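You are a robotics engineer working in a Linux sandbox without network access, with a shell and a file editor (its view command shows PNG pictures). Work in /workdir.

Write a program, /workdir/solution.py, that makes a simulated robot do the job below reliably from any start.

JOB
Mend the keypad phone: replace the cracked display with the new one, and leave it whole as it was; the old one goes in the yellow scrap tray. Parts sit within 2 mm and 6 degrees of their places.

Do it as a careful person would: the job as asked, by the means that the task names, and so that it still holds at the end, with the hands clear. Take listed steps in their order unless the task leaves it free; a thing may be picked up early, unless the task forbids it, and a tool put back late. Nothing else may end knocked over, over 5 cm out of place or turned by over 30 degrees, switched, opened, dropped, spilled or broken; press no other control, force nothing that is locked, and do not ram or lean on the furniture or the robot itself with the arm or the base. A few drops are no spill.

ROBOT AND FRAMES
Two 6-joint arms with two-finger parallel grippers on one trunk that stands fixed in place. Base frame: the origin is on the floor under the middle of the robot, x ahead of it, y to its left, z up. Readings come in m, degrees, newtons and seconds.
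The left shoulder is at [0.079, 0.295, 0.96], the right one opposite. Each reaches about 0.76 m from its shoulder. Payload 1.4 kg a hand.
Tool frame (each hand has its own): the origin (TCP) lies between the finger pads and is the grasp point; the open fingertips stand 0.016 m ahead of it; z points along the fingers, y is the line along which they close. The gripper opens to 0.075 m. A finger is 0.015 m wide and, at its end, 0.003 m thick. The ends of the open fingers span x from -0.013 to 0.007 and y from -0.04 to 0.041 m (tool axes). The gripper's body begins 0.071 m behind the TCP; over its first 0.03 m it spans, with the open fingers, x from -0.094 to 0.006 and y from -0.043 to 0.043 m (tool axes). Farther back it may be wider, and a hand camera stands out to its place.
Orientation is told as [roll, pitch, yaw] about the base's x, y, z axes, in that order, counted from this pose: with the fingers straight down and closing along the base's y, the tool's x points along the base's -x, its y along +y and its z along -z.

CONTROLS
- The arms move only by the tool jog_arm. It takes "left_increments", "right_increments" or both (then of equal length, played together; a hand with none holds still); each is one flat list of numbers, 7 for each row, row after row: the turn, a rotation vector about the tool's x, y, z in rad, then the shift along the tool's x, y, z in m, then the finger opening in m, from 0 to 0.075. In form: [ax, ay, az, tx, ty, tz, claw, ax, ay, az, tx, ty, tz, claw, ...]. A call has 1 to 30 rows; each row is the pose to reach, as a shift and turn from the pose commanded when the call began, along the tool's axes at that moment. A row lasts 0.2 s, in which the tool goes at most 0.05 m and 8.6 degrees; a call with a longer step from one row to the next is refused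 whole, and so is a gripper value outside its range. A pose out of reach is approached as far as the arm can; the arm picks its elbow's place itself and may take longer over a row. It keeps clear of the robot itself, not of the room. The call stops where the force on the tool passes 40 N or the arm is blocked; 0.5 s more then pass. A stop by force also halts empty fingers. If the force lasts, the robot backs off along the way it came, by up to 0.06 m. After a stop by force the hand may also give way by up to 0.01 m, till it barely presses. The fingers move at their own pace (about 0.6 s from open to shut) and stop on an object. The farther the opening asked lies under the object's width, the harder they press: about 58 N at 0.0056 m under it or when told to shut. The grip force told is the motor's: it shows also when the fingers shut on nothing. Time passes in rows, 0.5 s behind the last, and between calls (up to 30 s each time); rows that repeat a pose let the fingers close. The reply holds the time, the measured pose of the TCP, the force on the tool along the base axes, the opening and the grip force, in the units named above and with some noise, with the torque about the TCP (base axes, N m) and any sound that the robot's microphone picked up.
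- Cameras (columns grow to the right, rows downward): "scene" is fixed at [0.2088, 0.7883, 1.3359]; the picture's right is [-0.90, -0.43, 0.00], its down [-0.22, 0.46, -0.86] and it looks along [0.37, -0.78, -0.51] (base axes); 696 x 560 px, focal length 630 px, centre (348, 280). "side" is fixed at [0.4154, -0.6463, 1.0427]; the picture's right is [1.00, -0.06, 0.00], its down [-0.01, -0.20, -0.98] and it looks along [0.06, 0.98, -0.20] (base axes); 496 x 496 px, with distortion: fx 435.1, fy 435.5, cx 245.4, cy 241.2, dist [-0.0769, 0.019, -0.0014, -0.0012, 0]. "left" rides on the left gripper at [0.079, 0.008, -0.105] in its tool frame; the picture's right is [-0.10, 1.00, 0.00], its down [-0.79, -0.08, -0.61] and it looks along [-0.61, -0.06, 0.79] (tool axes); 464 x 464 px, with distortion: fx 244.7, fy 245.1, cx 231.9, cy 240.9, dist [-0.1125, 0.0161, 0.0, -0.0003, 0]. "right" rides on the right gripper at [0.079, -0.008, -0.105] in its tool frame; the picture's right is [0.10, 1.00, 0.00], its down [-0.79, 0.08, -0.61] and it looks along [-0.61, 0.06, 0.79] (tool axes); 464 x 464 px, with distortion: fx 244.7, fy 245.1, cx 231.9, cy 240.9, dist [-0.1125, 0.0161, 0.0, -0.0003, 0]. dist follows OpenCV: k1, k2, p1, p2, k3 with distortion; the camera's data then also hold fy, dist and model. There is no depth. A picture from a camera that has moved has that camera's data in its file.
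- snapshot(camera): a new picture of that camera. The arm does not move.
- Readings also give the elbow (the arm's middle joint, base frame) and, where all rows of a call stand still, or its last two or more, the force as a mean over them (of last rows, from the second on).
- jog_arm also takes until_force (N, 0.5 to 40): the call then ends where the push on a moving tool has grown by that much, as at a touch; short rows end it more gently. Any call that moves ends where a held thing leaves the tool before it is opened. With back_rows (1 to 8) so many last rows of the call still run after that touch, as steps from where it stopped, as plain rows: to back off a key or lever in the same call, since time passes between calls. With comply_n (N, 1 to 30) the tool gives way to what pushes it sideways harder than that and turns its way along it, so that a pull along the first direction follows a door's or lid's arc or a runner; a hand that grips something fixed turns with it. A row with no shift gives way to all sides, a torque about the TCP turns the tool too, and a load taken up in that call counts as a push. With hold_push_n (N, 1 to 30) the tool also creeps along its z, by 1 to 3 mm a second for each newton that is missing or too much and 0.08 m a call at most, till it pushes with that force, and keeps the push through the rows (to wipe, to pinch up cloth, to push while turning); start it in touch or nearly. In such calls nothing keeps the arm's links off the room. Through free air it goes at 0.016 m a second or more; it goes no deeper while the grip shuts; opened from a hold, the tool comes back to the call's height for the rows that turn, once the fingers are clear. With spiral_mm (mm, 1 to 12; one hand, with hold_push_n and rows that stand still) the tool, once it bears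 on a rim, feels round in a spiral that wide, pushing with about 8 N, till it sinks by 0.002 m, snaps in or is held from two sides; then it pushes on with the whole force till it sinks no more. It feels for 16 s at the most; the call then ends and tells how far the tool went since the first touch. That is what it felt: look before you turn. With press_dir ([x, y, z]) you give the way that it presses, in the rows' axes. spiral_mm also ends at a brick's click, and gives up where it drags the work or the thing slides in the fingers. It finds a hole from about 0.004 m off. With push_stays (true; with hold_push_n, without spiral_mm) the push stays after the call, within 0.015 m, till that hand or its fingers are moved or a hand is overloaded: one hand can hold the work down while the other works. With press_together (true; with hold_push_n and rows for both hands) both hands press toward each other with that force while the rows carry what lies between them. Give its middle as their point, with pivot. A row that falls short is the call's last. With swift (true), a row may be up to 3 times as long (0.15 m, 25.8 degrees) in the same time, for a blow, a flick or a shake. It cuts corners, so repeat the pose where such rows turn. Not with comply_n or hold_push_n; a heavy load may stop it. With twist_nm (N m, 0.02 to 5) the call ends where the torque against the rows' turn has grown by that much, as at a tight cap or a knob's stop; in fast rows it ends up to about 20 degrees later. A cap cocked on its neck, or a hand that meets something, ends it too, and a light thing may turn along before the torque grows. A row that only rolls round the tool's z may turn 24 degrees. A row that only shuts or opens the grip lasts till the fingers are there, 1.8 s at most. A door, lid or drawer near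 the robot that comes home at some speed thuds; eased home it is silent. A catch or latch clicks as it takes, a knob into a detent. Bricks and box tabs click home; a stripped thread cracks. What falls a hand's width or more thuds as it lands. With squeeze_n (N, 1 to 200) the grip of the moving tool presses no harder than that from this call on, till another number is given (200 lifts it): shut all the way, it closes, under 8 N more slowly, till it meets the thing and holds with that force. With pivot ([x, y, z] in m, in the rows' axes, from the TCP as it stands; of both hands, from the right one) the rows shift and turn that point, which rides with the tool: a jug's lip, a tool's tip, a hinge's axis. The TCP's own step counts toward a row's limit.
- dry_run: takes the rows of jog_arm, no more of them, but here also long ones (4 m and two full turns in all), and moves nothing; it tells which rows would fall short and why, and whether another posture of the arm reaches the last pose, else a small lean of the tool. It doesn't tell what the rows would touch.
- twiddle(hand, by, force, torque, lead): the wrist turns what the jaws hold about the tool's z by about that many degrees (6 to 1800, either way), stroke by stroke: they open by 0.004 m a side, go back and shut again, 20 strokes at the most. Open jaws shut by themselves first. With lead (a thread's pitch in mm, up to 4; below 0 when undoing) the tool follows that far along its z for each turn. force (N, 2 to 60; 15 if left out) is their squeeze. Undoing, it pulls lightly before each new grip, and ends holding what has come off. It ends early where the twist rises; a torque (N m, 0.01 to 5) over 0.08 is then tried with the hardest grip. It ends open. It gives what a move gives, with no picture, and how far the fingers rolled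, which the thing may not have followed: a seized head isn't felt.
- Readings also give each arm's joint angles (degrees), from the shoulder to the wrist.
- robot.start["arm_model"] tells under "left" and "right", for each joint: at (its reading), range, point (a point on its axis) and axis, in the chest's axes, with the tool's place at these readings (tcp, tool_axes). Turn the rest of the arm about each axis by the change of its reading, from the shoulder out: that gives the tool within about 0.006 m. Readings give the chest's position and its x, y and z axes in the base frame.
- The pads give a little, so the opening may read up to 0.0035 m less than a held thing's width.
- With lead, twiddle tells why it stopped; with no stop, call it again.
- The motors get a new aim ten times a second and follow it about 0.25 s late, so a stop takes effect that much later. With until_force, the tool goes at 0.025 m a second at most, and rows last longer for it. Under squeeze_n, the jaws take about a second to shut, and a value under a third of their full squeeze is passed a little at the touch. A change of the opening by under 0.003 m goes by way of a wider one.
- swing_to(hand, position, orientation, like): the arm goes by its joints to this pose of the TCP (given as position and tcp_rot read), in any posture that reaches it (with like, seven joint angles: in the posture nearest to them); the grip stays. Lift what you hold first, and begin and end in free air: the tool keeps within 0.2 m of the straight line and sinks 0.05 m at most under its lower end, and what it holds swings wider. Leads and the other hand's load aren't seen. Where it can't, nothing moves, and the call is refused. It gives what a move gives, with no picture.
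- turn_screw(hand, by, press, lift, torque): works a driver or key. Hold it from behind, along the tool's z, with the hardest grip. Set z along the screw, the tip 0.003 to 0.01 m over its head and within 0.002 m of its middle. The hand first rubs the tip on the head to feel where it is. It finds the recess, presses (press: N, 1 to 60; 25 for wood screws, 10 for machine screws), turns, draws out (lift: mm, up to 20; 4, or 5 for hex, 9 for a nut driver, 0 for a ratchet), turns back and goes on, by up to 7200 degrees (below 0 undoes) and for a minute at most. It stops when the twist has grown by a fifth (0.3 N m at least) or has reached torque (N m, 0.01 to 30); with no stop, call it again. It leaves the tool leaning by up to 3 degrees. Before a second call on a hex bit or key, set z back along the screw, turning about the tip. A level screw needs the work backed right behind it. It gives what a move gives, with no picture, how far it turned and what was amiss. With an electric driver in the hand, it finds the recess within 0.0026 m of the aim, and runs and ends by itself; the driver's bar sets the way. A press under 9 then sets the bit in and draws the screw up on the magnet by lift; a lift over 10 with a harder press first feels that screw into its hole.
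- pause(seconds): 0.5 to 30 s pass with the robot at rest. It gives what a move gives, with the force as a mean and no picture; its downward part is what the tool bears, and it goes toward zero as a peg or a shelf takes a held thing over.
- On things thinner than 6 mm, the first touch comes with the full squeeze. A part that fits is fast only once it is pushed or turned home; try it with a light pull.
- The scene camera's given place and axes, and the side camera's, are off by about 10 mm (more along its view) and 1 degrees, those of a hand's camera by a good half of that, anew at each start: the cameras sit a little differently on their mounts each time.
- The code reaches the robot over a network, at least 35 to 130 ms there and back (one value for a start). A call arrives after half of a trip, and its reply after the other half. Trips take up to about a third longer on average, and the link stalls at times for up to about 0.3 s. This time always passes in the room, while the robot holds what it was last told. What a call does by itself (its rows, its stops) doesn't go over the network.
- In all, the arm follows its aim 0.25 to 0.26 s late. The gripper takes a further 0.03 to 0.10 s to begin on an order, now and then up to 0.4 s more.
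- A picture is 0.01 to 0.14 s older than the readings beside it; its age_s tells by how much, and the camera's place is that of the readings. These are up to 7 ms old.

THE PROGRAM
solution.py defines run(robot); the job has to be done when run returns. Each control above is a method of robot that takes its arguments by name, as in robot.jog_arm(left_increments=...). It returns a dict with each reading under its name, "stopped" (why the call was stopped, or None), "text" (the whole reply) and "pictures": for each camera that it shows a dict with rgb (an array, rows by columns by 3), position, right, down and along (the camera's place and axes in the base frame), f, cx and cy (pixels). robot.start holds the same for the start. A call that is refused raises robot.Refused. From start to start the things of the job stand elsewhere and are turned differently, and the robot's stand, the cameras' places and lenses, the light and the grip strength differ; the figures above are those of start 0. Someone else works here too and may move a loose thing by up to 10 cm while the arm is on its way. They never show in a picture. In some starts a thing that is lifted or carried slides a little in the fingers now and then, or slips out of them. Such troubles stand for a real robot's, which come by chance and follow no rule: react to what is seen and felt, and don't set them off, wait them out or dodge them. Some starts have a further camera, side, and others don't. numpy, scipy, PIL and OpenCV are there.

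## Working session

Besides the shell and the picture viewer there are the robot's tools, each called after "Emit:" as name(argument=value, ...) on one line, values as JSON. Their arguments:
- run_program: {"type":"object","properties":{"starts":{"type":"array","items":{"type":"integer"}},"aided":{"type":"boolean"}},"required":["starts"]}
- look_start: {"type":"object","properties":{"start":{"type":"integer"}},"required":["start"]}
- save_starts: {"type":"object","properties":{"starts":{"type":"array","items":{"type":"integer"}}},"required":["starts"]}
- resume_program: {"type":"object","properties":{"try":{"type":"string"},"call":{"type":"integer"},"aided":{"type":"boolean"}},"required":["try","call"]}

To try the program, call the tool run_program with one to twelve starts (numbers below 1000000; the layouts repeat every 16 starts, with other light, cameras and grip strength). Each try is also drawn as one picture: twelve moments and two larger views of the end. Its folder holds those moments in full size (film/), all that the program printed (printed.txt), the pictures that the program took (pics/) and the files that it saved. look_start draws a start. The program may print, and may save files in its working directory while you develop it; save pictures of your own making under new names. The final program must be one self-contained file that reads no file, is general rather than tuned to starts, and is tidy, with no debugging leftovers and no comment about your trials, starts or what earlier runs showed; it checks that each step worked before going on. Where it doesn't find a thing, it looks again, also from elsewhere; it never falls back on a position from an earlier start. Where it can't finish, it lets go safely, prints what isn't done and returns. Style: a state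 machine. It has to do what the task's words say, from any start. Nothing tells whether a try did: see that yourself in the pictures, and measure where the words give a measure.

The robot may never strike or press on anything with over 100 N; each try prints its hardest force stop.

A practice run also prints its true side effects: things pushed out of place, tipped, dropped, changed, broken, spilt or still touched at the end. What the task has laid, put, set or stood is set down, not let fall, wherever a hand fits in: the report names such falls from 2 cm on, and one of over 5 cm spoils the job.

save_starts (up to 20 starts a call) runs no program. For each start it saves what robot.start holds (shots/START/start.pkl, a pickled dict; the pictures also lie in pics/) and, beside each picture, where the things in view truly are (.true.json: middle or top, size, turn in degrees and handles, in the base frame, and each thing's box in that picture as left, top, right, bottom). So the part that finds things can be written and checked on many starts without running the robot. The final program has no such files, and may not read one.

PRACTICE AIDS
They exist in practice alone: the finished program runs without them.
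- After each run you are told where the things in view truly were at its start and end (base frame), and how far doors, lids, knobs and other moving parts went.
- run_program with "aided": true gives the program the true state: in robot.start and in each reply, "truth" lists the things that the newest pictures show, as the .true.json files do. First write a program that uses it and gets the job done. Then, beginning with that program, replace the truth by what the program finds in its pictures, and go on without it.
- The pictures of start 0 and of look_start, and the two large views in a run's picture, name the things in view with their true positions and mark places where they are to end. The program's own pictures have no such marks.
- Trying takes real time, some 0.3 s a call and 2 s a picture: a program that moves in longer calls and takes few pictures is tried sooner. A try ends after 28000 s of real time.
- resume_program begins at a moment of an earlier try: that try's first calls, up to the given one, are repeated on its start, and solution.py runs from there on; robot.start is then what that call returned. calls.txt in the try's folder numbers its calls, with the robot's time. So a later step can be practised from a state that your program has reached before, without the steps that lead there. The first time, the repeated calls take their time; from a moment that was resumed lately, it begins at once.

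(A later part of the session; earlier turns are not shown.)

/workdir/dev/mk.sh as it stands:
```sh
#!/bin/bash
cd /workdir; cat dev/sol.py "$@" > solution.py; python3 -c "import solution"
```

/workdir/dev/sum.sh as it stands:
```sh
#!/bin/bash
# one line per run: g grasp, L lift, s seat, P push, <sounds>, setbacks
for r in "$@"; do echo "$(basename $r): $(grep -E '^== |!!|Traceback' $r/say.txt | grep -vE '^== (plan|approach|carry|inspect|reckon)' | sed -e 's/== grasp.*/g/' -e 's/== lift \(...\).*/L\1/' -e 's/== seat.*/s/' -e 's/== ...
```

Emit:
run_program(starts=[266,267,268,269,270,271,272,273,274,276,277,281])

```text
start 266: the program ran to its end; ended at 269 s after 190 calls; force stops 0; side effects: none; picture: runs/057_start266/film.png
truly, at the start (base frame, m): rubber keypad middle [0.468, 0.15, 0.78], turned -90.0 degrees; new display middle [0.366, -0.017, 0.756], turned -95.0 degrees; red front cover middle [0.49, 0.15, 0.777], turned -90.0 degrees; cracked display middle [0.516, 0.15, 0.777], turned -90.0 degrees; yellow scrap tray top [0.548, -0.028, 0.744], turned -89.0 degrees; green spares mat middle [0.366, -0.017, 0.747], turned -95.0 degrees; green ribbed mat middle [0.467, 0.365, 0.749], turned -114.0 degrees; yellow scrap tray middle [0.548, -0.028, 0.754], turned -89.0 degrees
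truly, at the end (base frame, m): rubber keypad middle [0.468, 0.15, 0.78], turned -90.0 degrees; new display middle [0.516, 0.15, 0.777], turned -90.0 degrees; steel display frame middle [0.49, 0.15, 0.777], turned -90.0 degrees; red front cover middle [0.49, 0.15, 0.777], turned -90.0 degrees; cracked display middle [0.542, -0.025, 0.746], turned -127.0 degrees; yellow scrap tray top [0.545, -0.027, 0.744], turned -89.0 degrees; green ribbed mat middle [0.467, 0.365, 0.749], turned -114.0 degrees; green spares mat middle [0.366, -0.017, 0.747], turned -95.0 degrees

start 267: the program ran to its end; ended at 260 s after 172 calls; force stops 0; side effects: none; picture: runs/057_start267/film.png
truly, at the start (base frame, m): rubber keypad middle [0.468, 0.15, 0.78], turned -90.0 degrees; new display middle [0.404, -0.021, 0.756], turned -83.0 degrees; steel display frame middle [0.49, 0.15, 0.777], turned -90.0 degrees; red front cover middle [0.49, 0.15, 0.777], turned -90.0 degrees; cracked display middle [0.516, 0.15, 0.777], turned -90.0 degrees; yellow scrap tray top [0.551, -0.005, 0.744], turned -77.0 degrees; green spares mat middle [0.404, -0.021, 0.747], turned -83.0 degrees; green ribbed mat middle [0.475, 0.381, 0.749], turned -115.0 degrees; yellow scrap tray middle [0.551, -0.005, 0.754], turned -77.0 degrees
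truly, at the end (base frame, m): rubber keypad middle [0.468, 0.15, 0.78], turned -90.0 degrees; new display middle [0.516, 0.15, 0.777], turned -89.0 degrees; steel display frame middle [0.49, 0.15, 0.777], turned -90.0 degrees; red front cover middle [0.49, 0.15, 0.777], turned -90.0 degrees; cracked display middle [0.542, 0.0, 0.746], turned -122.0 degrees; yellow scrap tray top [0.549, -0.004, 0.744], turned -77.0 degrees; green ribbed mat middle [0.475, 0.381, 0.749], turned -115.0 degrees; green spares mat middle [0.404, -0.021, 0.747], turned -83.0 degrees

start 268: the program ran to its end; ended at 280 s after 193 calls; force stops 0; side effects: none; picture: runs/057_start268/film.png
truly, at the start (base frame, m): rubber keypad middle [0.418, 0.15, 0.78], turned -90.0 degrees; new display middle [0.302, 0.054, 0.756], turned -106.0 degrees; red front cover middle [0.44, 0.15, 0.777], turned -90.0 degrees; cracked display middle [0.466, 0.15, 0.777], turned -90.0 degrees; yellow scrap tray top [0.497, -0.031, 0.744], turned 106.0 degrees; green spares mat middle [0.302, 0.054, 0.747], turned -106.0 degrees; green ribbed mat middle [0.357, 0.392, 0.749], turned -96.0 degrees; yellow scrap tray middle [0.497, -0.031, 0.754], turned 106.0 degrees
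truly, at the end (base frame, m): rubber keypad middle [0.418, 0.15, 0.78], turned -90.0 degrees; new display middle [0.466, 0.15, 0.777], turned -90.0 degrees; steel display frame middle [0.44, 0.15, 0.777], turned -90.0 degrees; red front cover middle [0.44, 0.15, 0.777], turned -90.0 degrees; cracked display middle [0.488, -0.024, 0.746], turned -129.0 degrees; yellow scrap tray top [0.497, -0.031, 0.744], turned 106.0 degrees; green ribbed mat middle [0.357, 0.392, 0.749], turned -96.0 degrees; green spares mat middle [0.302, 0.054, 0.747], turned -106.0 degrees; yellow scrap tray middle [0.497, -0.031, 0.754], turned 106.0 degrees

start 269: the program ran to its end; ended at 261 s after 184 calls; force stops 0; side effects: none; picture: runs/057_start269/film.png
truly, at the start (base frame, m): rubber keypad middle [0.418, 0.0, 0.78], turned -90.0 degrees; new display middle [0.363, -0.222, 0.756], turned -81.0 degrees; red front cover middle [0.44, 0.0, 0.777], turned -90.0 degrees; cracked display middle [0.466, 0.0, 0.777], turned -90.0 degrees; yellow scrap tray top [0.55, -0.152, 0.744], turned -112.0 degrees; green spares mat middle [0.363, -0.222, 0.747], turned -81.0 degrees; green ribbed mat middle [0.451, 0.238, 0.749], turned -79.0 degrees; yellow scrap tray middle [0.55, -0.152, 0.754], turned -112.0 degrees
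truly, at the end (base frame, m): rubber keypad middle [0.418, 0.0, 0.78], turned -90.0 degrees; new display middle [0.466, 0.0, 0.777], turned -90.0 degrees; steel display frame middle [0.44, 0.0, 0.777], turned -90.0 degrees; red front cover middle [0.44, 0.0, 0.777], turned -90.0 degrees; cracked display middle [0.54, -0.154, 0.746], turned -75.0 degrees; yellow scrap tray top [0.55, -0.152, 0.744], turned -112.0 degrees; green spares mat middle [0.363, -0.222, 0.747], turned -81.0 degrees; green ribbed mat middle [0.451, 0.238, 0.749], turned -79.0 degrees; yellow scrap tray middle [0.55, -0.152, 0.754], turned -112.0 degrees

start 270: the program ran to its end; ended at 265 s after 182 calls; force stops 0; side effects: none; picture: runs/057_start270/film.png
truly, at the start (base frame, m): rubber keypad middle [0.468, 0.2, 0.78], turned -90.0 degrees; new display middle [0.394, 0.028, 0.756], turned -61.0 degrees; steel display frame middle [0.49, 0.2, 0.777], turned -90.0 degrees; red front cover middle [0.49, 0.2, 0.777], turned -90.0 degrees; cracked display middle [0.516, 0.2, 0.777], turned -90.0 degrees; yellow scrap tray top [0.536, 0.032, 0.744], turned -79.0 degrees; green spares mat middle [0.394, 0.028, 0.747], turned -61.0 degrees; green ribbed mat middle [0.468, 0.439, 0.749], turned -70.0 degrees; yellow scrap tray middle [0.536, 0.032, 0.754], turned -79.0 degrees
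truly, at the end (base frame, m): rubber keypad middle [0.468, 0.2, 0.78], turned -90.0 degrees; new display middle [0.516, 0.2, 0.777], turned -89.0 degrees; steel display frame middle [0.49, 0.2, 0.777], turned -90.0 degrees; red front cover middle [0.49, 0.2, 0.777], turned -90.0 degrees; cracked display middle [0.528, 0.035, 0.746], turned -118.0 degrees; yellow scrap tray top [0.536, 0.032, 0.744], turned -79.0 degrees; green ribbed mat middle [0.468, 0.439, 0.749], turned -70.0 degrees; green spares mat middle [0.394, 0.028, 0.747], turned -61.0 degrees

start 271: the program ran to its end; ended at 256 s after 170 calls; force stops 0; side effects: none; picture: runs/057_start271/film.png
truly, at the start (base frame, m): rubber keypad middle [0.368, 0.1, 0.78], turned -90.0 degrees; new display middle [0.27, -0.03, 0.756], turned -61.0 degrees; steel display frame middle [0.39, 0.1, 0.777], turned -90.0 degrees; red front cover middle [0.39, 0.1, 0.777], turned -90.0 degrees; cracked display middle [0.416, 0.1, 0.777], turned -90.0 degrees; yellow scrap tray top [0.447, -0.047, 0.744], turned -107.0 degrees; green spares mat middle [0.27, -0.03, 0.747], turned -61.0 degrees; yellow scrap tray middle [0.447, -0.047, 0.754], turned -107.0 degrees; green ribbed mat middle [0.412, 0.331, 0.749], turned -88.0 degrees; keypad phone leaflet middle [0.649, 0.016, 0.873], turned -85.0 degrees
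truly, at the end (base frame, m): rubber keypad middle [0.368, 0.1, 0.78], turned -90.0 degrees; new display middle [0.416, 0.1, 0.777], turned -90.0 degrees; steel display frame middle [0.39, 0.1, 0.777], turned -90.0 degrees; red front cover middle [0.39, 0.1, 0.777], turned -90.0 degrees; cracked display middle [0.438, -0.039, 0.746], turned -133.0 degrees; yellow scrap tray top [0.447, -0.047, 0.744], turned -107.0 degrees; green ribbed mat middle [0.412, 0.331, 0.749], turned -88.0 degrees; green spares mat middle [0.27, -0.03, 0.747], turned -61.0 degrees; yellow scrap tray middle [0.447, -0.047, 0.754], turned -107.0 degrees

start 272: the program ran to its end; ended at 392 s after 261 calls; force stops 0; side effects: none; picture: runs/057_start272/film.png
truly, at the start (base frame, m): rubber keypad middle [0.518, 0.2, 0.78], turned -90.0 degrees; new display middle [0.448, -0.02, 0.756], turned -63.0 degrees; steel display frame middle [0.54, 0.2, 0.777], turned -90.0 degrees; red front cover middle [0.54, 0.2, 0.777], turned -90.0 degrees; cracked display middle [0.566, 0.2, 0.777], turned -90.0 degrees; yellow scrap tray top [0.586, -0.029, 0.744], turned -81.0 degrees; green spares mat middle [0.448, -0.02, 0.747], turned -63.0 degrees; yellow scrap tray middle [0.586, -0.029, 0.754], turned -81.0 degrees; green ribbed mat middle [0.548, 0.462, 0.749], turned -89.0 degrees
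truly, at the end (base frame, m): rubber keypad middle [0.518, 0.2, 0.78], turned -90.0 degrees; new display middle [0.566, 0.2, 0.777], turned -90.0 degrees; steel display frame middle [0.54, 0.2, 0.777], turned -90.0 degrees; red front cover middle [0.54, 0.2, 0.777], turned -90.0 degrees; cracked display middle [0.579, -0.036, 0.746], turned -62.0 degrees; yellow scrap tray top [0.584, -0.03, 0.744], turned -81.0 degrees; green ribbed mat middle [0.548, 0.462, 0.749], turned -89.0 degrees; green spares mat middle [0.448, -0.02, 0.747], turned -63.0 degrees

start 273: the program ran to its end; ended at 241 s after 162 calls; force stops 0; side effects: none; picture: runs/057_start273/film.png
truly, at the start (base frame, m): rubber keypad middle [0.468, 0.2, 0.78], turned -90.0 degrees; new display middle [0.38, 0.077, 0.756], turned -109.0 degrees; red front cover middle [0.49, 0.2, 0.777], turned -90.0 degrees; cracked display middle [0.516, 0.2, 0.777], turned -90.0 degrees; yellow scrap tray top [0.542, 0.03, 0.744], turned -105.0 degrees; green spares mat middle [0.38, 0.077, 0.747], turned -109.0 degrees; yellow scrap tray middle [0.542, 0.03, 0.754], turned -105.0 degrees; green ribbed mat middle [0.435, 0.454, 0.749], turned -104.0 degrees
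truly, at the end (base frame, m): rubber keypad middle [0.468, 0.2, 0.78], turned -89.0 degrees; new display middle [0.516, 0.2, 0.777], turned -90.0 degrees; steel display frame middle [0.49, 0.2, 0.777], turned -90.0 degrees; red front cover middle [0.49, 0.2, 0.777], turned -90.0 degrees; cracked display middle [0.533, 0.037, 0.746], turned -121.0 degrees; yellow scrap tray top [0.541, 0.031, 0.744], turned -105.0 degrees; green ribbed mat middle [0.435, 0.454, 0.749], turned -104.0 degrees; green spares mat middle [0.38, 0.077, 0.747], turned -109.0 degrees

start 274: the program ran to its end; ended at 272 s after 186 calls; force stops 0; side effects: none; picture: runs/057_start274/film.png
truly, at the start (base frame, m): rubber keypad middle [0.368, 0.1, 0.78], turned -90.0 degrees; new display middle [0.263, -0.047, 0.756], turned -112.0 degrees; steel display frame middle [0.39, 0.1, 0.777], turned -90.0 degrees; red front cover middle [0.39, 0.1, 0.777], turned -90.0 degrees; cracked display middle [0.416, 0.1, 0.777], turned -90.0 degrees; yellow scrap tray top [0.439, -0.085, 0.744], turned -89.0 degrees; green spares mat middle [0.263, -0.047, 0.747], turned -112.0 degrees; yellow scrap tray middle [0.439, -0.085, 0.754], turned -89.0 degrees; green ribbed mat middle [0.352, 0.355, 0.749], turned -115.0 degrees; keypad phone leaflet middle [0.682, 0.116, 0.873], turned -87.0 degrees
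truly, at the end (base frame, m): rubber keypad middle [0.368, 0.1, 0.78], turned -90.0 degrees; new display middle [0.416, 0.1, 0.777], turned -90.0 degrees; steel display frame middle [0.39, 0.1, 0.777], turned -90.0 degrees; red front cover middle [0.39, 0.1, 0.777], turned -90.0 degrees; cracked display middle [0.431, -0.077, 0.746], turned -140.0 degrees; yellow scrap tray top [0.438, -0.084, 0.744], turned -90.0 degrees; green ribbed mat middle [0.352, 0.355, 0.749], turned -115.0 degrees; green spares mat middle [0.263, -0.047, 0.747], turned -112.0 degrees; yellow scrap tray middle [0.438, -0.084, 0.754], turned -90.0 degrees

start 276: the program ran to its end; ended at 266 s after 193 calls; force stops 0; side effects: none; picture: runs/057_start276/film.png
truly, at the start (base frame, m): rubber keypad middle [0.468, 0.05, 0.78], turned -90.0 degrees; new display middle [0.405, -0.107, 0.756], turned -91.0 degrees; steel display frame middle [0.49, 0.05, 0.777], turned -90.0 degrees; red front cover middle [0.49, 0.05, 0.777], turned -90.0 degrees; cracked display middle [0.516, 0.05, 0.777], turned -90.0 degrees; yellow scrap tray top [0.525, -0.112, 0.744], turned -90.0 degrees; green spares mat middle [0.405, -0.107, 0.747], turned -91.0 degrees; green ribbed mat middle [0.434, 0.28, 0.749], turned -115.0 degrees; yellow scrap tray middle [0.525, -0.112, 0.754], turned -90.0 degrees
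truly, at the end (base frame, m): rubber keypad middle [0.468, 0.05, 0.78], turned -90.0 degrees; new display middle [0.516, 0.05, 0.777], turned -90.0 degrees; steel display frame middle [0.49, 0.05, 0.777], turned -90.0 degrees; red front cover middle [0.49, 0.05, 0.777], turned -90.0 degrees; cracked display middle [0.518, -0.104, 0.746], turned -135.0 degrees; yellow scrap tray top [0.526, -0.112, 0.744], turned -90.0 degrees; green ribbed mat middle [0.434, 0.28, 0.749], turned -115.0 degrees; green spares mat middle [0.405, -0.107, 0.747], turned -91.0 degrees; yellow scrap tray middle [0.526, -0.112, 0.754], turned -90.0 degrees

start 277: the program ran to its end; ended at 334 s after 207 calls; force stops 0; side effects: none; picture: runs/057_start277/film.png
truly, at the start (base frame, m): rubber keypad middle [0.468, 0.1, 0.78], turned -90.0 degrees; new display middle [0.391, -0.06, 0.756], turned -81.0 degrees; red front cover middle [0.49, 0.1, 0.777], turned -90.0 degrees; cracked display middle [0.516, 0.1, 0.777], turned -90.0 degrees; yellow scrap tray top [0.594, -0.132, 0.744], turned -73.0 degrees; green spares mat middle [0.391, -0.06, 0.747], turned -81.0 degrees; green ribbed mat middle [0.548, 0.363, 0.749], turned -104.0 degrees; yellow scrap tray middle [0.594, -0.132, 0.754], turned -73.0 degrees
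truly, at the end (base frame, m): rubber keypad middle [0.468, 0.1, 0.78], turned -90.0 degrees; new display middle [0.516, 0.1, 0.777], turned -89.0 degrees; steel display frame middle [0.49, 0.1, 0.777], turned -90.0 degrees; red front cover middle [0.49, 0.1, 0.777], turned -90.0 degrees; cracked display middle [0.583, -0.137, 0.746], turned -70.0 degrees; yellow scrap tray top [0.593, -0.132, 0.744], turned -73.0 degrees; green ribbed mat middle [0.548, 0.363, 0.749], turned -104.0 degrees; green spares mat middle [0.391, -0.06, 0.747], turned -81.0 degrees; yellow scrap tray middle [0.593, -0.132, 0.754], turned -73.0 degrees

start 281: the program ran to its end; ended at 390 s after 251 calls; force stops 0; side effects: none; picture: runs/057_start281/film.png
truly, at the start (base frame, m): rubber keypad middle [0.468, 0.15, 0.78], turned -90.0 degrees; new display middle [0.36, 0.006, 0.756], turned -118.0 degrees; steel display frame middle [0.49, 0.15, 0.777], turned -90.0 degrees; red front cover middle [0.49, 0.15, 0.777], turned -90.0 degrees; cracked display middle [0.516, 0.15, 0.777], turned -90.0 degrees; yellow scrap tray top [0.574, -0.079, 0.744], turned -105.0 degrees; green spares mat middle [0.36, 0.006, 0.747], turned -118.0 degrees; green ribbed mat middle [0.429, 0.339, 0.749], turned -75.0 degrees; yellow scrap tray middle [0.574, -0.079, 0.754], turned -105.0 degrees
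truly, at the end (base frame, m): rubber keypad middle [0.468, 0.15, 0.78], turned -90.0 degrees; new display middle [0.516, 0.15, 0.777], turned -90.0 degrees; steel display frame middle [0.49, 0.15, 0.777], turned -90.0 degrees; red front cover middle [0.49, 0.15, 0.777], turned -90.0 degrees; cracked display middle [0.564, -0.076, 0.746], turned -123.0 degrees; yellow scrap tray top [0.569, -0.083, 0.744], turned -103.0 degrees; green ribbed mat middle [0.429, 0.339, 0.749], turned -75.0 degrees; green spares mat middle [0.36, 0.006, 0.747], turned -118.0 degrees; yellow scrap tray middle [0.569, -0.083, 0.754], turned -103.0 degrees
```

```bash
cd /workdir; dev/sum.sh runs/057* | cut -c1-500; dev/mk.sh
```

```text
057_start266:  g Lcov <pop> d | g Ldis <pop> d | g Lcra <pop> d | g Lnew s P <snap> | g Ldis s P <snap> | g Lcov s P <pop> <snap> <snap> g Lcov <pop> s P <snap> | END 
057_start267:  g Lcov <pop> d | g Ldis <pop> d | g <pop> Lcra d | g Lnew s P <snap> | g Ldis s P <snap> | g Lcov s P <snap> | END 
057_start268:  g Lcov <pop> d | g g g Ldis <pop> d | g <pop> Lcra d | g Lnew s <snap> P | g Ldis s P <snap> | g Lcov s P <snap> | END 
057_start269:  g <pop> Lcov d | g g Ldis <pop> d | g Lcra <pop> d | g Lnew s P <snap> | g Ldis s P <snap> | g Lcov s P <snap> | END 
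057_start270:  g Lcov <pop> d | g Ldis <pop> d | g Lcra <pop> d | g g Lnew s P <snap> | g Ldis s P <snap> | g Lcov s P <snap> | END 
057_start271:  g Lcov <pop> d | g Ldis <pop> d | g <pop> Lcra d | g Lnew s P <snap> | g Ldis s P {the display frame catches on its way down.} s P <snap> | g Lcov s P <snap> | END 
057_start272:  g Lcov <pop> d | g Ldis <pop> d | g <pop> Lcra {divert cracked display} d g Lcra d | g Lnew s P g <snap> Lnew <pop> s P <snap> | g Ldis s P <snap> | g Lcov s P g Lcov s P <snap> | END 
057_start273:  g Lcov <pop> d | g Ldis <pop> d | g <pop> Lcra d | g Lnew s P <snap> | g Ldis s P <snap> | g Lcov s P <snap> | END 
057_start274:  g Lcov <pop> d | g Ldis <pop> d | g <pop> Lcra d | g Lnew s P <snap> | g Ldis s P <snap> | g Lcov s P g Lcov s P <snap> | END 
057_start276:  g Lcov <pop> d | g Ldis <pop> d | g Lcra <pop> d | g Lnew s P <snap> | g Ldis s {the display frame does not line up with its seat.} s P <snap> | g Lcov s P <snap> | END 
057_start277:  g Lcov <pop> d | g g Ldis <pop> d | g <pop> Lcra {divert cracked display} d g Lcra d | g Lnew s P <snap> | g Ldis s P <snap> | g Lcov s P <snap> | END 
057_start281:  g Lcov <pop> d | g Ldis <pop> {LOST} SEARCH {FOUND  ribbed [10, -85, 14, 30, 1, 0]} g {ALT} SEARCH {FOUND  ribbed [9, -82, 12, 0, 0, 7]} g Ldis d | g Lcra <pop> d g Lcra d | g Lnew s P <snap> | g Ldis s P <snap> | g Lcov s P <snap> | END 
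```

```bash
cd /workdir && cmp solution.py dev/sol.py && echo same && wc -l solution.py && grep -n "open(\|pickle\|truth\|import " solution.py
```

```text
same
1407 solution.py
14:from collections import namedtuple
15:from contextlib import suppress
16:from functools import lru_cache
17:from itertools import chain, product
19:import cv2
20:import numpy as np
21:from numpy.linalg import inv, norm
22:from scipy.spatial.transform import Rotation
```

Emit:
run_program(starts=[282,283,284,285,286,287,288,289,290,291,292,293])

```text
start 282: the program ran to its end; ended at 229 s after 158 calls; force stops 0; side effects: none; picture: runs/058_start282/film.png
truly, at the start (base frame, m): rubber keypad middle [0.468, 0.15, 0.78], turned -90.0 degrees; new display middle [0.366, -0.017, 0.756], turned -95.0 degrees; red front cover middle [0.49, 0.15, 0.777], turned -90.0 degrees; cracked display middle [0.516, 0.15, 0.777], turned -90.0 degrees; yellow scrap tray top [0.548, -0.028, 0.744], turned -89.0 degrees; green spares mat middle [0.366, -0.017, 0.747], turned -95.0 degrees; green ribbed mat middle [0.467, 0.365, 0.749], turned -114.0 degrees; yellow scrap tray middle [0.548, -0.028, 0.754], turned -89.0 degrees
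truly, at the end (base frame, m): rubber keypad middle [0.468, 0.15, 0.78], turned -90.0 degrees; new display middle [0.516, 0.15, 0.777], turned -90.0 degrees; steel display frame middle [0.49, 0.15, 0.777], turned -90.0 degrees; red front cover middle [0.49, 0.15, 0.777], turned -90.0 degrees; cracked display middle [0.539, -0.021, 0.746], turned -125.0 degrees; yellow scrap tray top [0.546, -0.027, 0.744], turned -89.0 degrees; green ribbed mat middle [0.467, 0.365, 0.749], turned -114.0 degrees; green spares mat middle [0.366, -0.017, 0.747], turned -95.0 degrees

start 283: the program ran to its end; ended at 249 s after 174 calls; force stops 0; side effects: none; picture: runs/058_start283/film.png
truly, at the start (base frame, m): rubber keypad middle [0.468, 0.15, 0.78], turned -90.0 degrees; new display middle [0.404, -0.021, 0.756], turned -83.0 degrees; steel display frame middle [0.49, 0.15, 0.777], turned -90.0 degrees; red front cover middle [0.49, 0.15, 0.777], turned -90.0 degrees; cracked display middle [0.516, 0.15, 0.777], turned -90.0 degrees; yellow scrap tray top [0.551, -0.005, 0.744], turned -77.0 degrees; green spares mat middle [0.404, -0.021, 0.747], turned -83.0 degrees; green ribbed mat middle [0.475, 0.38, 0.749], turned -115.0 degrees; yellow scrap tray middle [0.551, -0.005, 0.754], turned -77.0 degrees
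truly, at the end (base frame, m): rubber keypad middle [0.468, 0.15, 0.78], turned -90.0 degrees; new display middle [0.516, 0.15, 0.777], turned -90.0 degrees; steel display frame middle [0.49, 0.15, 0.777], turned -90.0 degrees; red front cover middle [0.49, 0.15, 0.777], turned -90.0 degrees; cracked display middle [0.545, 0.001, 0.746], turned -122.0 degrees; yellow scrap tray top [0.55, -0.005, 0.744], turned -77.0 degrees; green ribbed mat middle [0.475, 0.38, 0.749], turned -115.0 degrees; green spares mat middle [0.404, -0.021, 0.747], turned -83.0 degrees

start 284: the program ran to its end; ended at 359 s after 260 calls; force stops 0; side effects: none; picture: runs/058_start284/film.png
truly, at the start (base frame, m): rubber keypad middle [0.418, 0.15, 0.78], turned -90.0 degrees; new display middle [0.302, 0.054, 0.756], turned -106.0 degrees; steel display frame middle [0.44, 0.15, 0.777], turned -90.0 degrees; red front cover middle [0.44, 0.15, 0.777], turned -90.0 degrees; cracked display middle [0.466, 0.15, 0.777], turned -90.0 degrees; yellow scrap tray top [0.497, -0.031, 0.744], turned 106.0 degrees; green spares mat middle [0.302, 0.054, 0.747], turned -106.0 degrees; green ribbed mat middle [0.357, 0.392, 0.749], turned -96.0 degrees; yellow scrap tray middle [0.497, -0.031, 0.754], turned 106.0 degrees; keypad phone leaflet middle [0.722, 0.071, 0.873], turned -81.0 degrees
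truly, at the end (base frame, m): rubber keypad middle [0.418, 0.15, 0.78], turned -90.0 degrees; new display middle [0.466, 0.15, 0.777], turned -90.0 degrees; steel display frame middle [0.44, 0.15, 0.777], turned -90.0 degrees; red front cover middle [0.44, 0.15, 0.777], turned -90.0 degrees; cracked display middle [0.486, -0.026, 0.746], turned -130.0 degrees; yellow scrap tray top [0.497, -0.031, 0.744], turned 106.0 degrees; green ribbed mat middle [0.357, 0.392, 0.749], turned -96.0 degrees; green spares mat middle [0.302, 0.054, 0.747], turned -106.0 degrees; yellow scrap tray middle [0.497, -0.031, 0.754], turned 106.0 degrees
Setback: the arm stopped: stopped in row 1 (left hand): the held thing left the tool; the commanded pose is now the measured one.

start 285: the program ran to its end; ended at 251 s after 177 calls; force stops 0; side effects: none; picture: runs/058_start285/film.png
truly, at the start (base frame, m): rubber keypad middle [0.418, 0.0, 0.78], turned -90.0 degrees; new display middle [0.363, -0.223, 0.756], turned -81.0 degrees; red front cover middle [0.44, 0.0, 0.777], turned -90.0 degrees; cracked display middle [0.466, 0.0, 0.777], turned -90.0 degrees; yellow scrap tray top [0.55, -0.152, 0.744], turned -112.0 degrees; green spares mat middle [0.363, -0.223, 0.747], turned -81.0 degrees; green ribbed mat middle [0.451, 0.238, 0.749], turned -79.0 degrees; yellow scrap tray middle [0.55, -0.152, 0.754], turned -112.0 degrees
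truly, at the end (base frame, m): rubber keypad middle [0.418, 0.0, 0.78], turned -91.0 degrees; new display middle [0.466, 0.0, 0.777], turned -89.0 degrees; steel display frame middle [0.44, 0.0, 0.777], turned -90.0 degrees; red front cover middle [0.44, 0.0, 0.777], turned -90.0 degrees; cracked display middle [0.543, -0.154, 0.746], turned -75.0 degrees; yellow scrap tray top [0.55, -0.152, 0.744], turned -112.0 degrees; green spares mat middle [0.363, -0.223, 0.747], turned -81.0 degrees; green ribbed mat middle [0.451, 0.238, 0.749], turned -79.0 degrees; yellow scrap tray middle [0.55, -0.152, 0.754], turned -112.0 degrees

start 286: the program ran to its end; ended at 343 s after 245 calls; force stops 0; side effects: none; picture: runs/058_start286/film.png
truly, at the start (base frame, m): rubber keypad middle [0.468, 0.2, 0.78], turned -90.0 degrees; new display middle [0.394, 0.029, 0.756], turned -61.0 degrees; steel display frame middle [0.49, 0.2, 0.777], turned -90.0 degrees; red front cover middle [0.49, 0.2, 0.777], turned -90.0 degrees; cracked display middle [0.516, 0.2, 0.777], turned -90.0 degrees; yellow scrap tray top [0.536, 0.033, 0.744], turned -79.0 degrees; green spares mat middle [0.394, 0.029, 0.747], turned -61.0 degrees; green ribbed mat middle [0.468, 0.439, 0.749], turned -70.0 degrees; yellow scrap tray middle [0.536, 0.033, 0.754], turned -79.0 degrees
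truly, at the end (base frame, m): rubber keypad middle [0.468, 0.2, 0.78], turned -90.0 degrees; new display middle [0.516, 0.2, 0.777], turned -90.0 degrees; steel display frame middle [0.49, 0.2, 0.777], turned -90.0 degrees; red front cover middle [0.49, 0.2, 0.777], turned -90.0 degrees; cracked display middle [0.527, 0.035, 0.746], turned -118.0 degrees; yellow scrap tray top [0.536, 0.033, 0.744], turned -79.0 degrees; green ribbed mat middle [0.468, 0.439, 0.749], turned -70.0 degrees; green spares mat middle [0.394, 0.029, 0.747], turned -61.0 degrees

start 287: the program ran to its end; ended at 239 s after 160 calls; force stops 0; side effects: none; picture: runs/058_start287/film.png
truly, at the start (base frame, m): rubber keypad middle [0.368, 0.1, 0.78], turned -90.0 degrees; new display middle [0.27, -0.03, 0.756], turned -61.0 degrees; steel display frame middle [0.39, 0.1, 0.777], turned -90.0 degrees; red front cover middle [0.39, 0.1, 0.777], turned -90.0 degrees; cracked display middle [0.416, 0.1, 0.777], turned -90.0 degrees; yellow scrap tray top [0.447, -0.047, 0.744], turned -107.0 degrees; green spares mat middle [0.27, -0.03, 0.747], turned -61.0 degrees; green ribbed mat middle [0.412, 0.33, 0.749], turned -88.0 degrees; yellow scrap tray middle [0.447, -0.047, 0.754], turned -107.0 degrees; keypad phone leaflet middle [0.649, 0.016, 0.873], turned -85.0 degrees
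truly, at the end (base frame, m): rubber keypad middle [0.368, 0.1, 0.78], turned -90.0 degrees; new display middle [0.416, 0.1, 0.777], turned -90.0 degrees; steel display frame middle [0.39, 0.1, 0.777], turned -90.0 degrees; red front cover middle [0.39, 0.1, 0.777], turned -90.0 degrees; cracked display middle [0.442, -0.039, 0.746], turned -132.0 degrees; yellow scrap tray top [0.447, -0.047, 0.744], turned -107.0 degrees; green ribbed mat middle [0.412, 0.33, 0.749], turned -88.0 degrees; green spares mat middle [0.27, -0.03, 0.747], turned -61.0 degrees; yellow scrap tray middle [0.447, -0.047, 0.754], turned -107.0 degrees

start 288: the program ran to its end; ended at 327 s after 217 calls; force stops 0; side effects: none; picture: runs/058_start288/film.png
truly, at the start (base frame, m): rubber keypad middle [0.518, 0.2, 0.78], turned -90.0 degrees; new display middle [0.448, -0.02, 0.756], turned -63.0 degrees; steel display frame middle [0.54, 0.2, 0.777], turned -90.0 degrees; red front cover middle [0.54, 0.2, 0.777], turned -90.0 degrees; cracked display middle [0.566, 0.2, 0.777], turned -90.0 degrees; yellow scrap tray top [0.586, -0.029, 0.744], turned -81.0 degrees; green spares mat middle [0.448, -0.02, 0.747], turned -63.0 degrees; yellow scrap tray middle [0.586, -0.029, 0.754], turned -81.0 degrees; green ribbed mat middle [0.548, 0.462, 0.749], turned -89.0 degrees
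truly, at the end (base frame, m): rubber keypad middle [0.518, 0.2, 0.78], turned -90.0 degrees; new display middle [0.566, 0.2, 0.777], turned -90.0 degrees; steel display frame middle [0.54, 0.2, 0.777], turned -90.0 degrees; red front cover middle [0.54, 0.2, 0.777], turned -90.0 degrees; cracked display middle [0.578, -0.036, 0.746], turned -62.0 degrees; yellow scrap tray top [0.585, -0.029, 0.744], turned -81.0 degrees; green ribbed mat middle [0.548, 0.462, 0.749], turned -89.0 degrees; green spares mat middle [0.448, -0.02, 0.747], turned -63.0 degrees

start 289: the program ran to its end; ended at 249 s after 162 calls; force stops 0; side effects: none; picture: runs/058_start289/film.png
truly, at the start (base frame, m): rubber keypad middle [0.468, 0.2, 0.78], turned -90.0 degrees; new display middle [0.38, 0.077, 0.756], turned -109.0 degrees; steel display frame middle [0.49, 0.2, 0.777], turned -90.0 degrees; red front cover middle [0.49, 0.2, 0.777], turned -90.0 degrees; cracked display middle [0.516, 0.2, 0.777], turned -90.0 degrees; yellow scrap tray top [0.542, 0.03, 0.744], turned -105.0 degrees; green spares mat middle [0.38, 0.077, 0.747], turned -109.0 degrees; green ribbed mat middle [0.435, 0.454, 0.749], turned -104.0 degrees; yellow scrap tray middle [0.542, 0.03, 0.754], turned -105.0 degrees
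truly, at the end (base frame, m): rubber keypad middle [0.468, 0.2, 0.78], turned -90.0 degrees; new display middle [0.516, 0.2, 0.777], turned -90.0 degrees; steel display frame middle [0.49, 0.2, 0.777], turned -90.0 degrees; red front cover middle [0.49, 0.2, 0.777], turned -90.0 degrees; cracked display middle [0.533, 0.036, 0.746], turned -121.0 degrees; yellow scrap tray top [0.541, 0.031, 0.744], turned -105.0 degrees; green ribbed mat middle [0.435, 0.454, 0.749], turned -104.0 degrees; green spares mat middle [0.38, 0.077, 0.747], turned -109.0 degrees

start 290: the program ran to its end; ended at 294 s after 217 calls; force stops 0; side effects: none; picture: runs/058_start290/film.png
truly, at the start (base frame, m): rubber keypad middle [0.368, 0.1, 0.78], turned -90.0 degrees; new display middle [0.263, -0.047, 0.756], turned -112.0 degrees; steel display frame middle [0.39, 0.1, 0.777], turned -90.0 degrees; red front cover middle [0.39, 0.1, 0.777], turned -90.0 degrees; cracked display middle [0.416, 0.1, 0.777], turned -90.0 degrees; yellow scrap tray top [0.439, -0.085, 0.744], turned -89.0 degrees; green ribbed mat middle [0.352, 0.355, 0.749], turned -115.0 degrees; green spares mat middle [0.263, -0.047, 0.747], turned -112.0 degrees; yellow scrap tray middle [0.439, -0.085, 0.754], turned -89.0 degrees; keypad phone leaflet middle [0.682, 0.116, 0.873], turned -87.0 degrees
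truly, at the end (base frame, m): rubber keypad middle [0.368, 0.1, 0.78], turned -90.0 degrees; new display middle [0.416, 0.1, 0.777], turned -90.0 degrees; steel display frame middle [0.39, 0.1, 0.777], turned -90.0 degrees; red front cover middle [0.39, 0.1, 0.777], turned -90.0 degrees; cracked display middle [0.434, -0.078, 0.746], turned -140.0 degrees; yellow scrap tray top [0.439, -0.085, 0.744], turned -89.0 degrees; green ribbed mat middle [0.352, 0.355, 0.749], turned -115.0 degrees; green spares mat middle [0.263, -0.047, 0.747], turned -112.0 degrees; yellow scrap tray middle [0.439, -0.085, 0.754], turned -89.0 degrees
Setback: the display frame left the fingers.

start 291: the program ran to its end; ended at 222 s after 159 calls; force stops 0; side effects: none; picture: runs/058_start291/film.png
truly, at the start (base frame, m): rubber keypad middle [0.418, 0.2, 0.78], turned -90.0 degrees; new display middle [0.35, -0.022, 0.756], turned -69.0 degrees; steel display frame middle [0.44, 0.2, 0.777], turned -90.0 degrees; red front cover middle [0.44, 0.2, 0.777], turned -90.0 degrees; cracked display middle [0.466, 0.2, 0.777], turned -90.0 degrees; yellow scrap tray top [0.492, -0.028, 0.744], turned -109.0 degrees; green spares mat middle [0.35, -0.022, 0.747], turned -69.0 degrees; yellow scrap tray middle [0.492, -0.028, 0.754], turned -109.0 degrees; green ribbed mat middle [0.383, 0.407, 0.749], turned -78.0 degrees
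truly, at the end (base frame, m): rubber keypad middle [0.418, 0.2, 0.78], turned -90.0 degrees; new display middle [0.466, 0.2, 0.777], turned -89.0 degrees; steel display frame middle [0.44, 0.2, 0.777], turned -90.0 degrees; red front cover middle [0.44, 0.2, 0.777], turned -90.0 degrees; cracked display middle [0.482, -0.018, 0.746], turned -131.0 degrees; yellow scrap tray top [0.492, -0.028, 0.744], turned -109.0 degrees; green ribbed mat middle [0.383, 0.407, 0.749], turned -78.0 degrees; green spares mat middle [0.35, -0.022, 0.747], turned -69.0 degrees; yellow scrap tray middle [0.492, -0.028, 0.754], turned -109.0 degrees

start 292: the program ran to its end; ended at 293 s after 204 calls; force stops 0; side effects: none; picture: runs/058_start292/film.png
truly, at the start (base frame, m): rubber keypad middle [0.468, 0.05, 0.78], turned -90.0 degrees; new display middle [0.405, -0.107, 0.756], turned -91.0 degrees; red front cover middle [0.49, 0.05, 0.777], turned -90.0 degrees; cracked display middle [0.516, 0.05, 0.777], turned -90.0 degrees; yellow scrap tray top [0.525, -0.112, 0.744], turned -90.0 degrees; green spares mat middle [0.405, -0.107, 0.747], turned -91.0 degrees; green ribbed mat middle [0.434, 0.28, 0.749], turned -115.0 degrees; yellow scrap tray middle [0.525, -0.112, 0.754], turned -90.0 degrees
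truly, at the end (base frame, m): rubber keypad middle [0.468, 0.05, 0.78], turned -90.0 degrees; new display middle [0.516, 0.05, 0.777], turned -89.0 degrees; steel display frame middle [0.49, 0.05, 0.777], turned -90.0 degrees; red front cover middle [0.49, 0.05, 0.777], turned -90.0 degrees; cracked display middle [0.52, -0.107, 0.746], turned -135.0 degrees; yellow scrap tray top [0.525, -0.112, 0.744], turned -90.0 degrees; green ribbed mat middle [0.434, 0.28, 0.749], turned -115.0 degrees; green spares mat middle [0.405, -0.107, 0.747], turned -91.0 degrees; yellow scrap tray middle [0.525, -0.112, 0.754], turned -90.0 degrees

start 293: the program ran to its end; ended at 385 s after 246 calls; force stops 0; side effects: none; picture: runs/058_start293/film.png
truly, at the start (base frame, m): rubber keypad middle [0.468, 0.1, 0.78], turned -90.0 degrees; new display middle [0.391, -0.06, 0.756], turned -81.0 degrees; red front cover middle [0.49, 0.1, 0.777], turned -90.0 degrees; cracked display middle [0.516, 0.1, 0.777], turned -90.0 degrees; yellow scrap tray top [0.594, -0.132, 0.744], turned -73.0 degrees; green spares mat middle [0.391, -0.06, 0.747], turned -81.0 degrees; yellow scrap tray middle [0.594, -0.132, 0.754], turned -73.0 degrees; green ribbed mat middle [0.548, 0.363, 0.749], turned -104.0 degrees
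truly, at the end (base frame, m): rubber keypad middle [0.468, 0.1, 0.78], turned -90.0 degrees; new display middle [0.516, 0.1, 0.777], turned -90.0 degrees; steel display frame middle [0.49, 0.1, 0.777], turned -90.0 degrees; red front cover middle [0.49, 0.1, 0.777], turned -90.0 degrees; cracked display middle [0.584, -0.137, 0.746], turned -70.0 degrees; yellow scrap tray top [0.594, -0.132, 0.744], turned -72.0 degrees; green ribbed mat middle [0.548, 0.363, 0.749], turned -104.0 degrees; green spares mat middle [0.391, -0.06, 0.747], turned -81.0 degrees; yellow scrap tray middle [0.594, -0.132, 0.754], turned -72.0 degrees
Setback: the arm stopped: stopped in row 9 (left hand): the held thing left the tool; the commanded pose is now the measured one.
```

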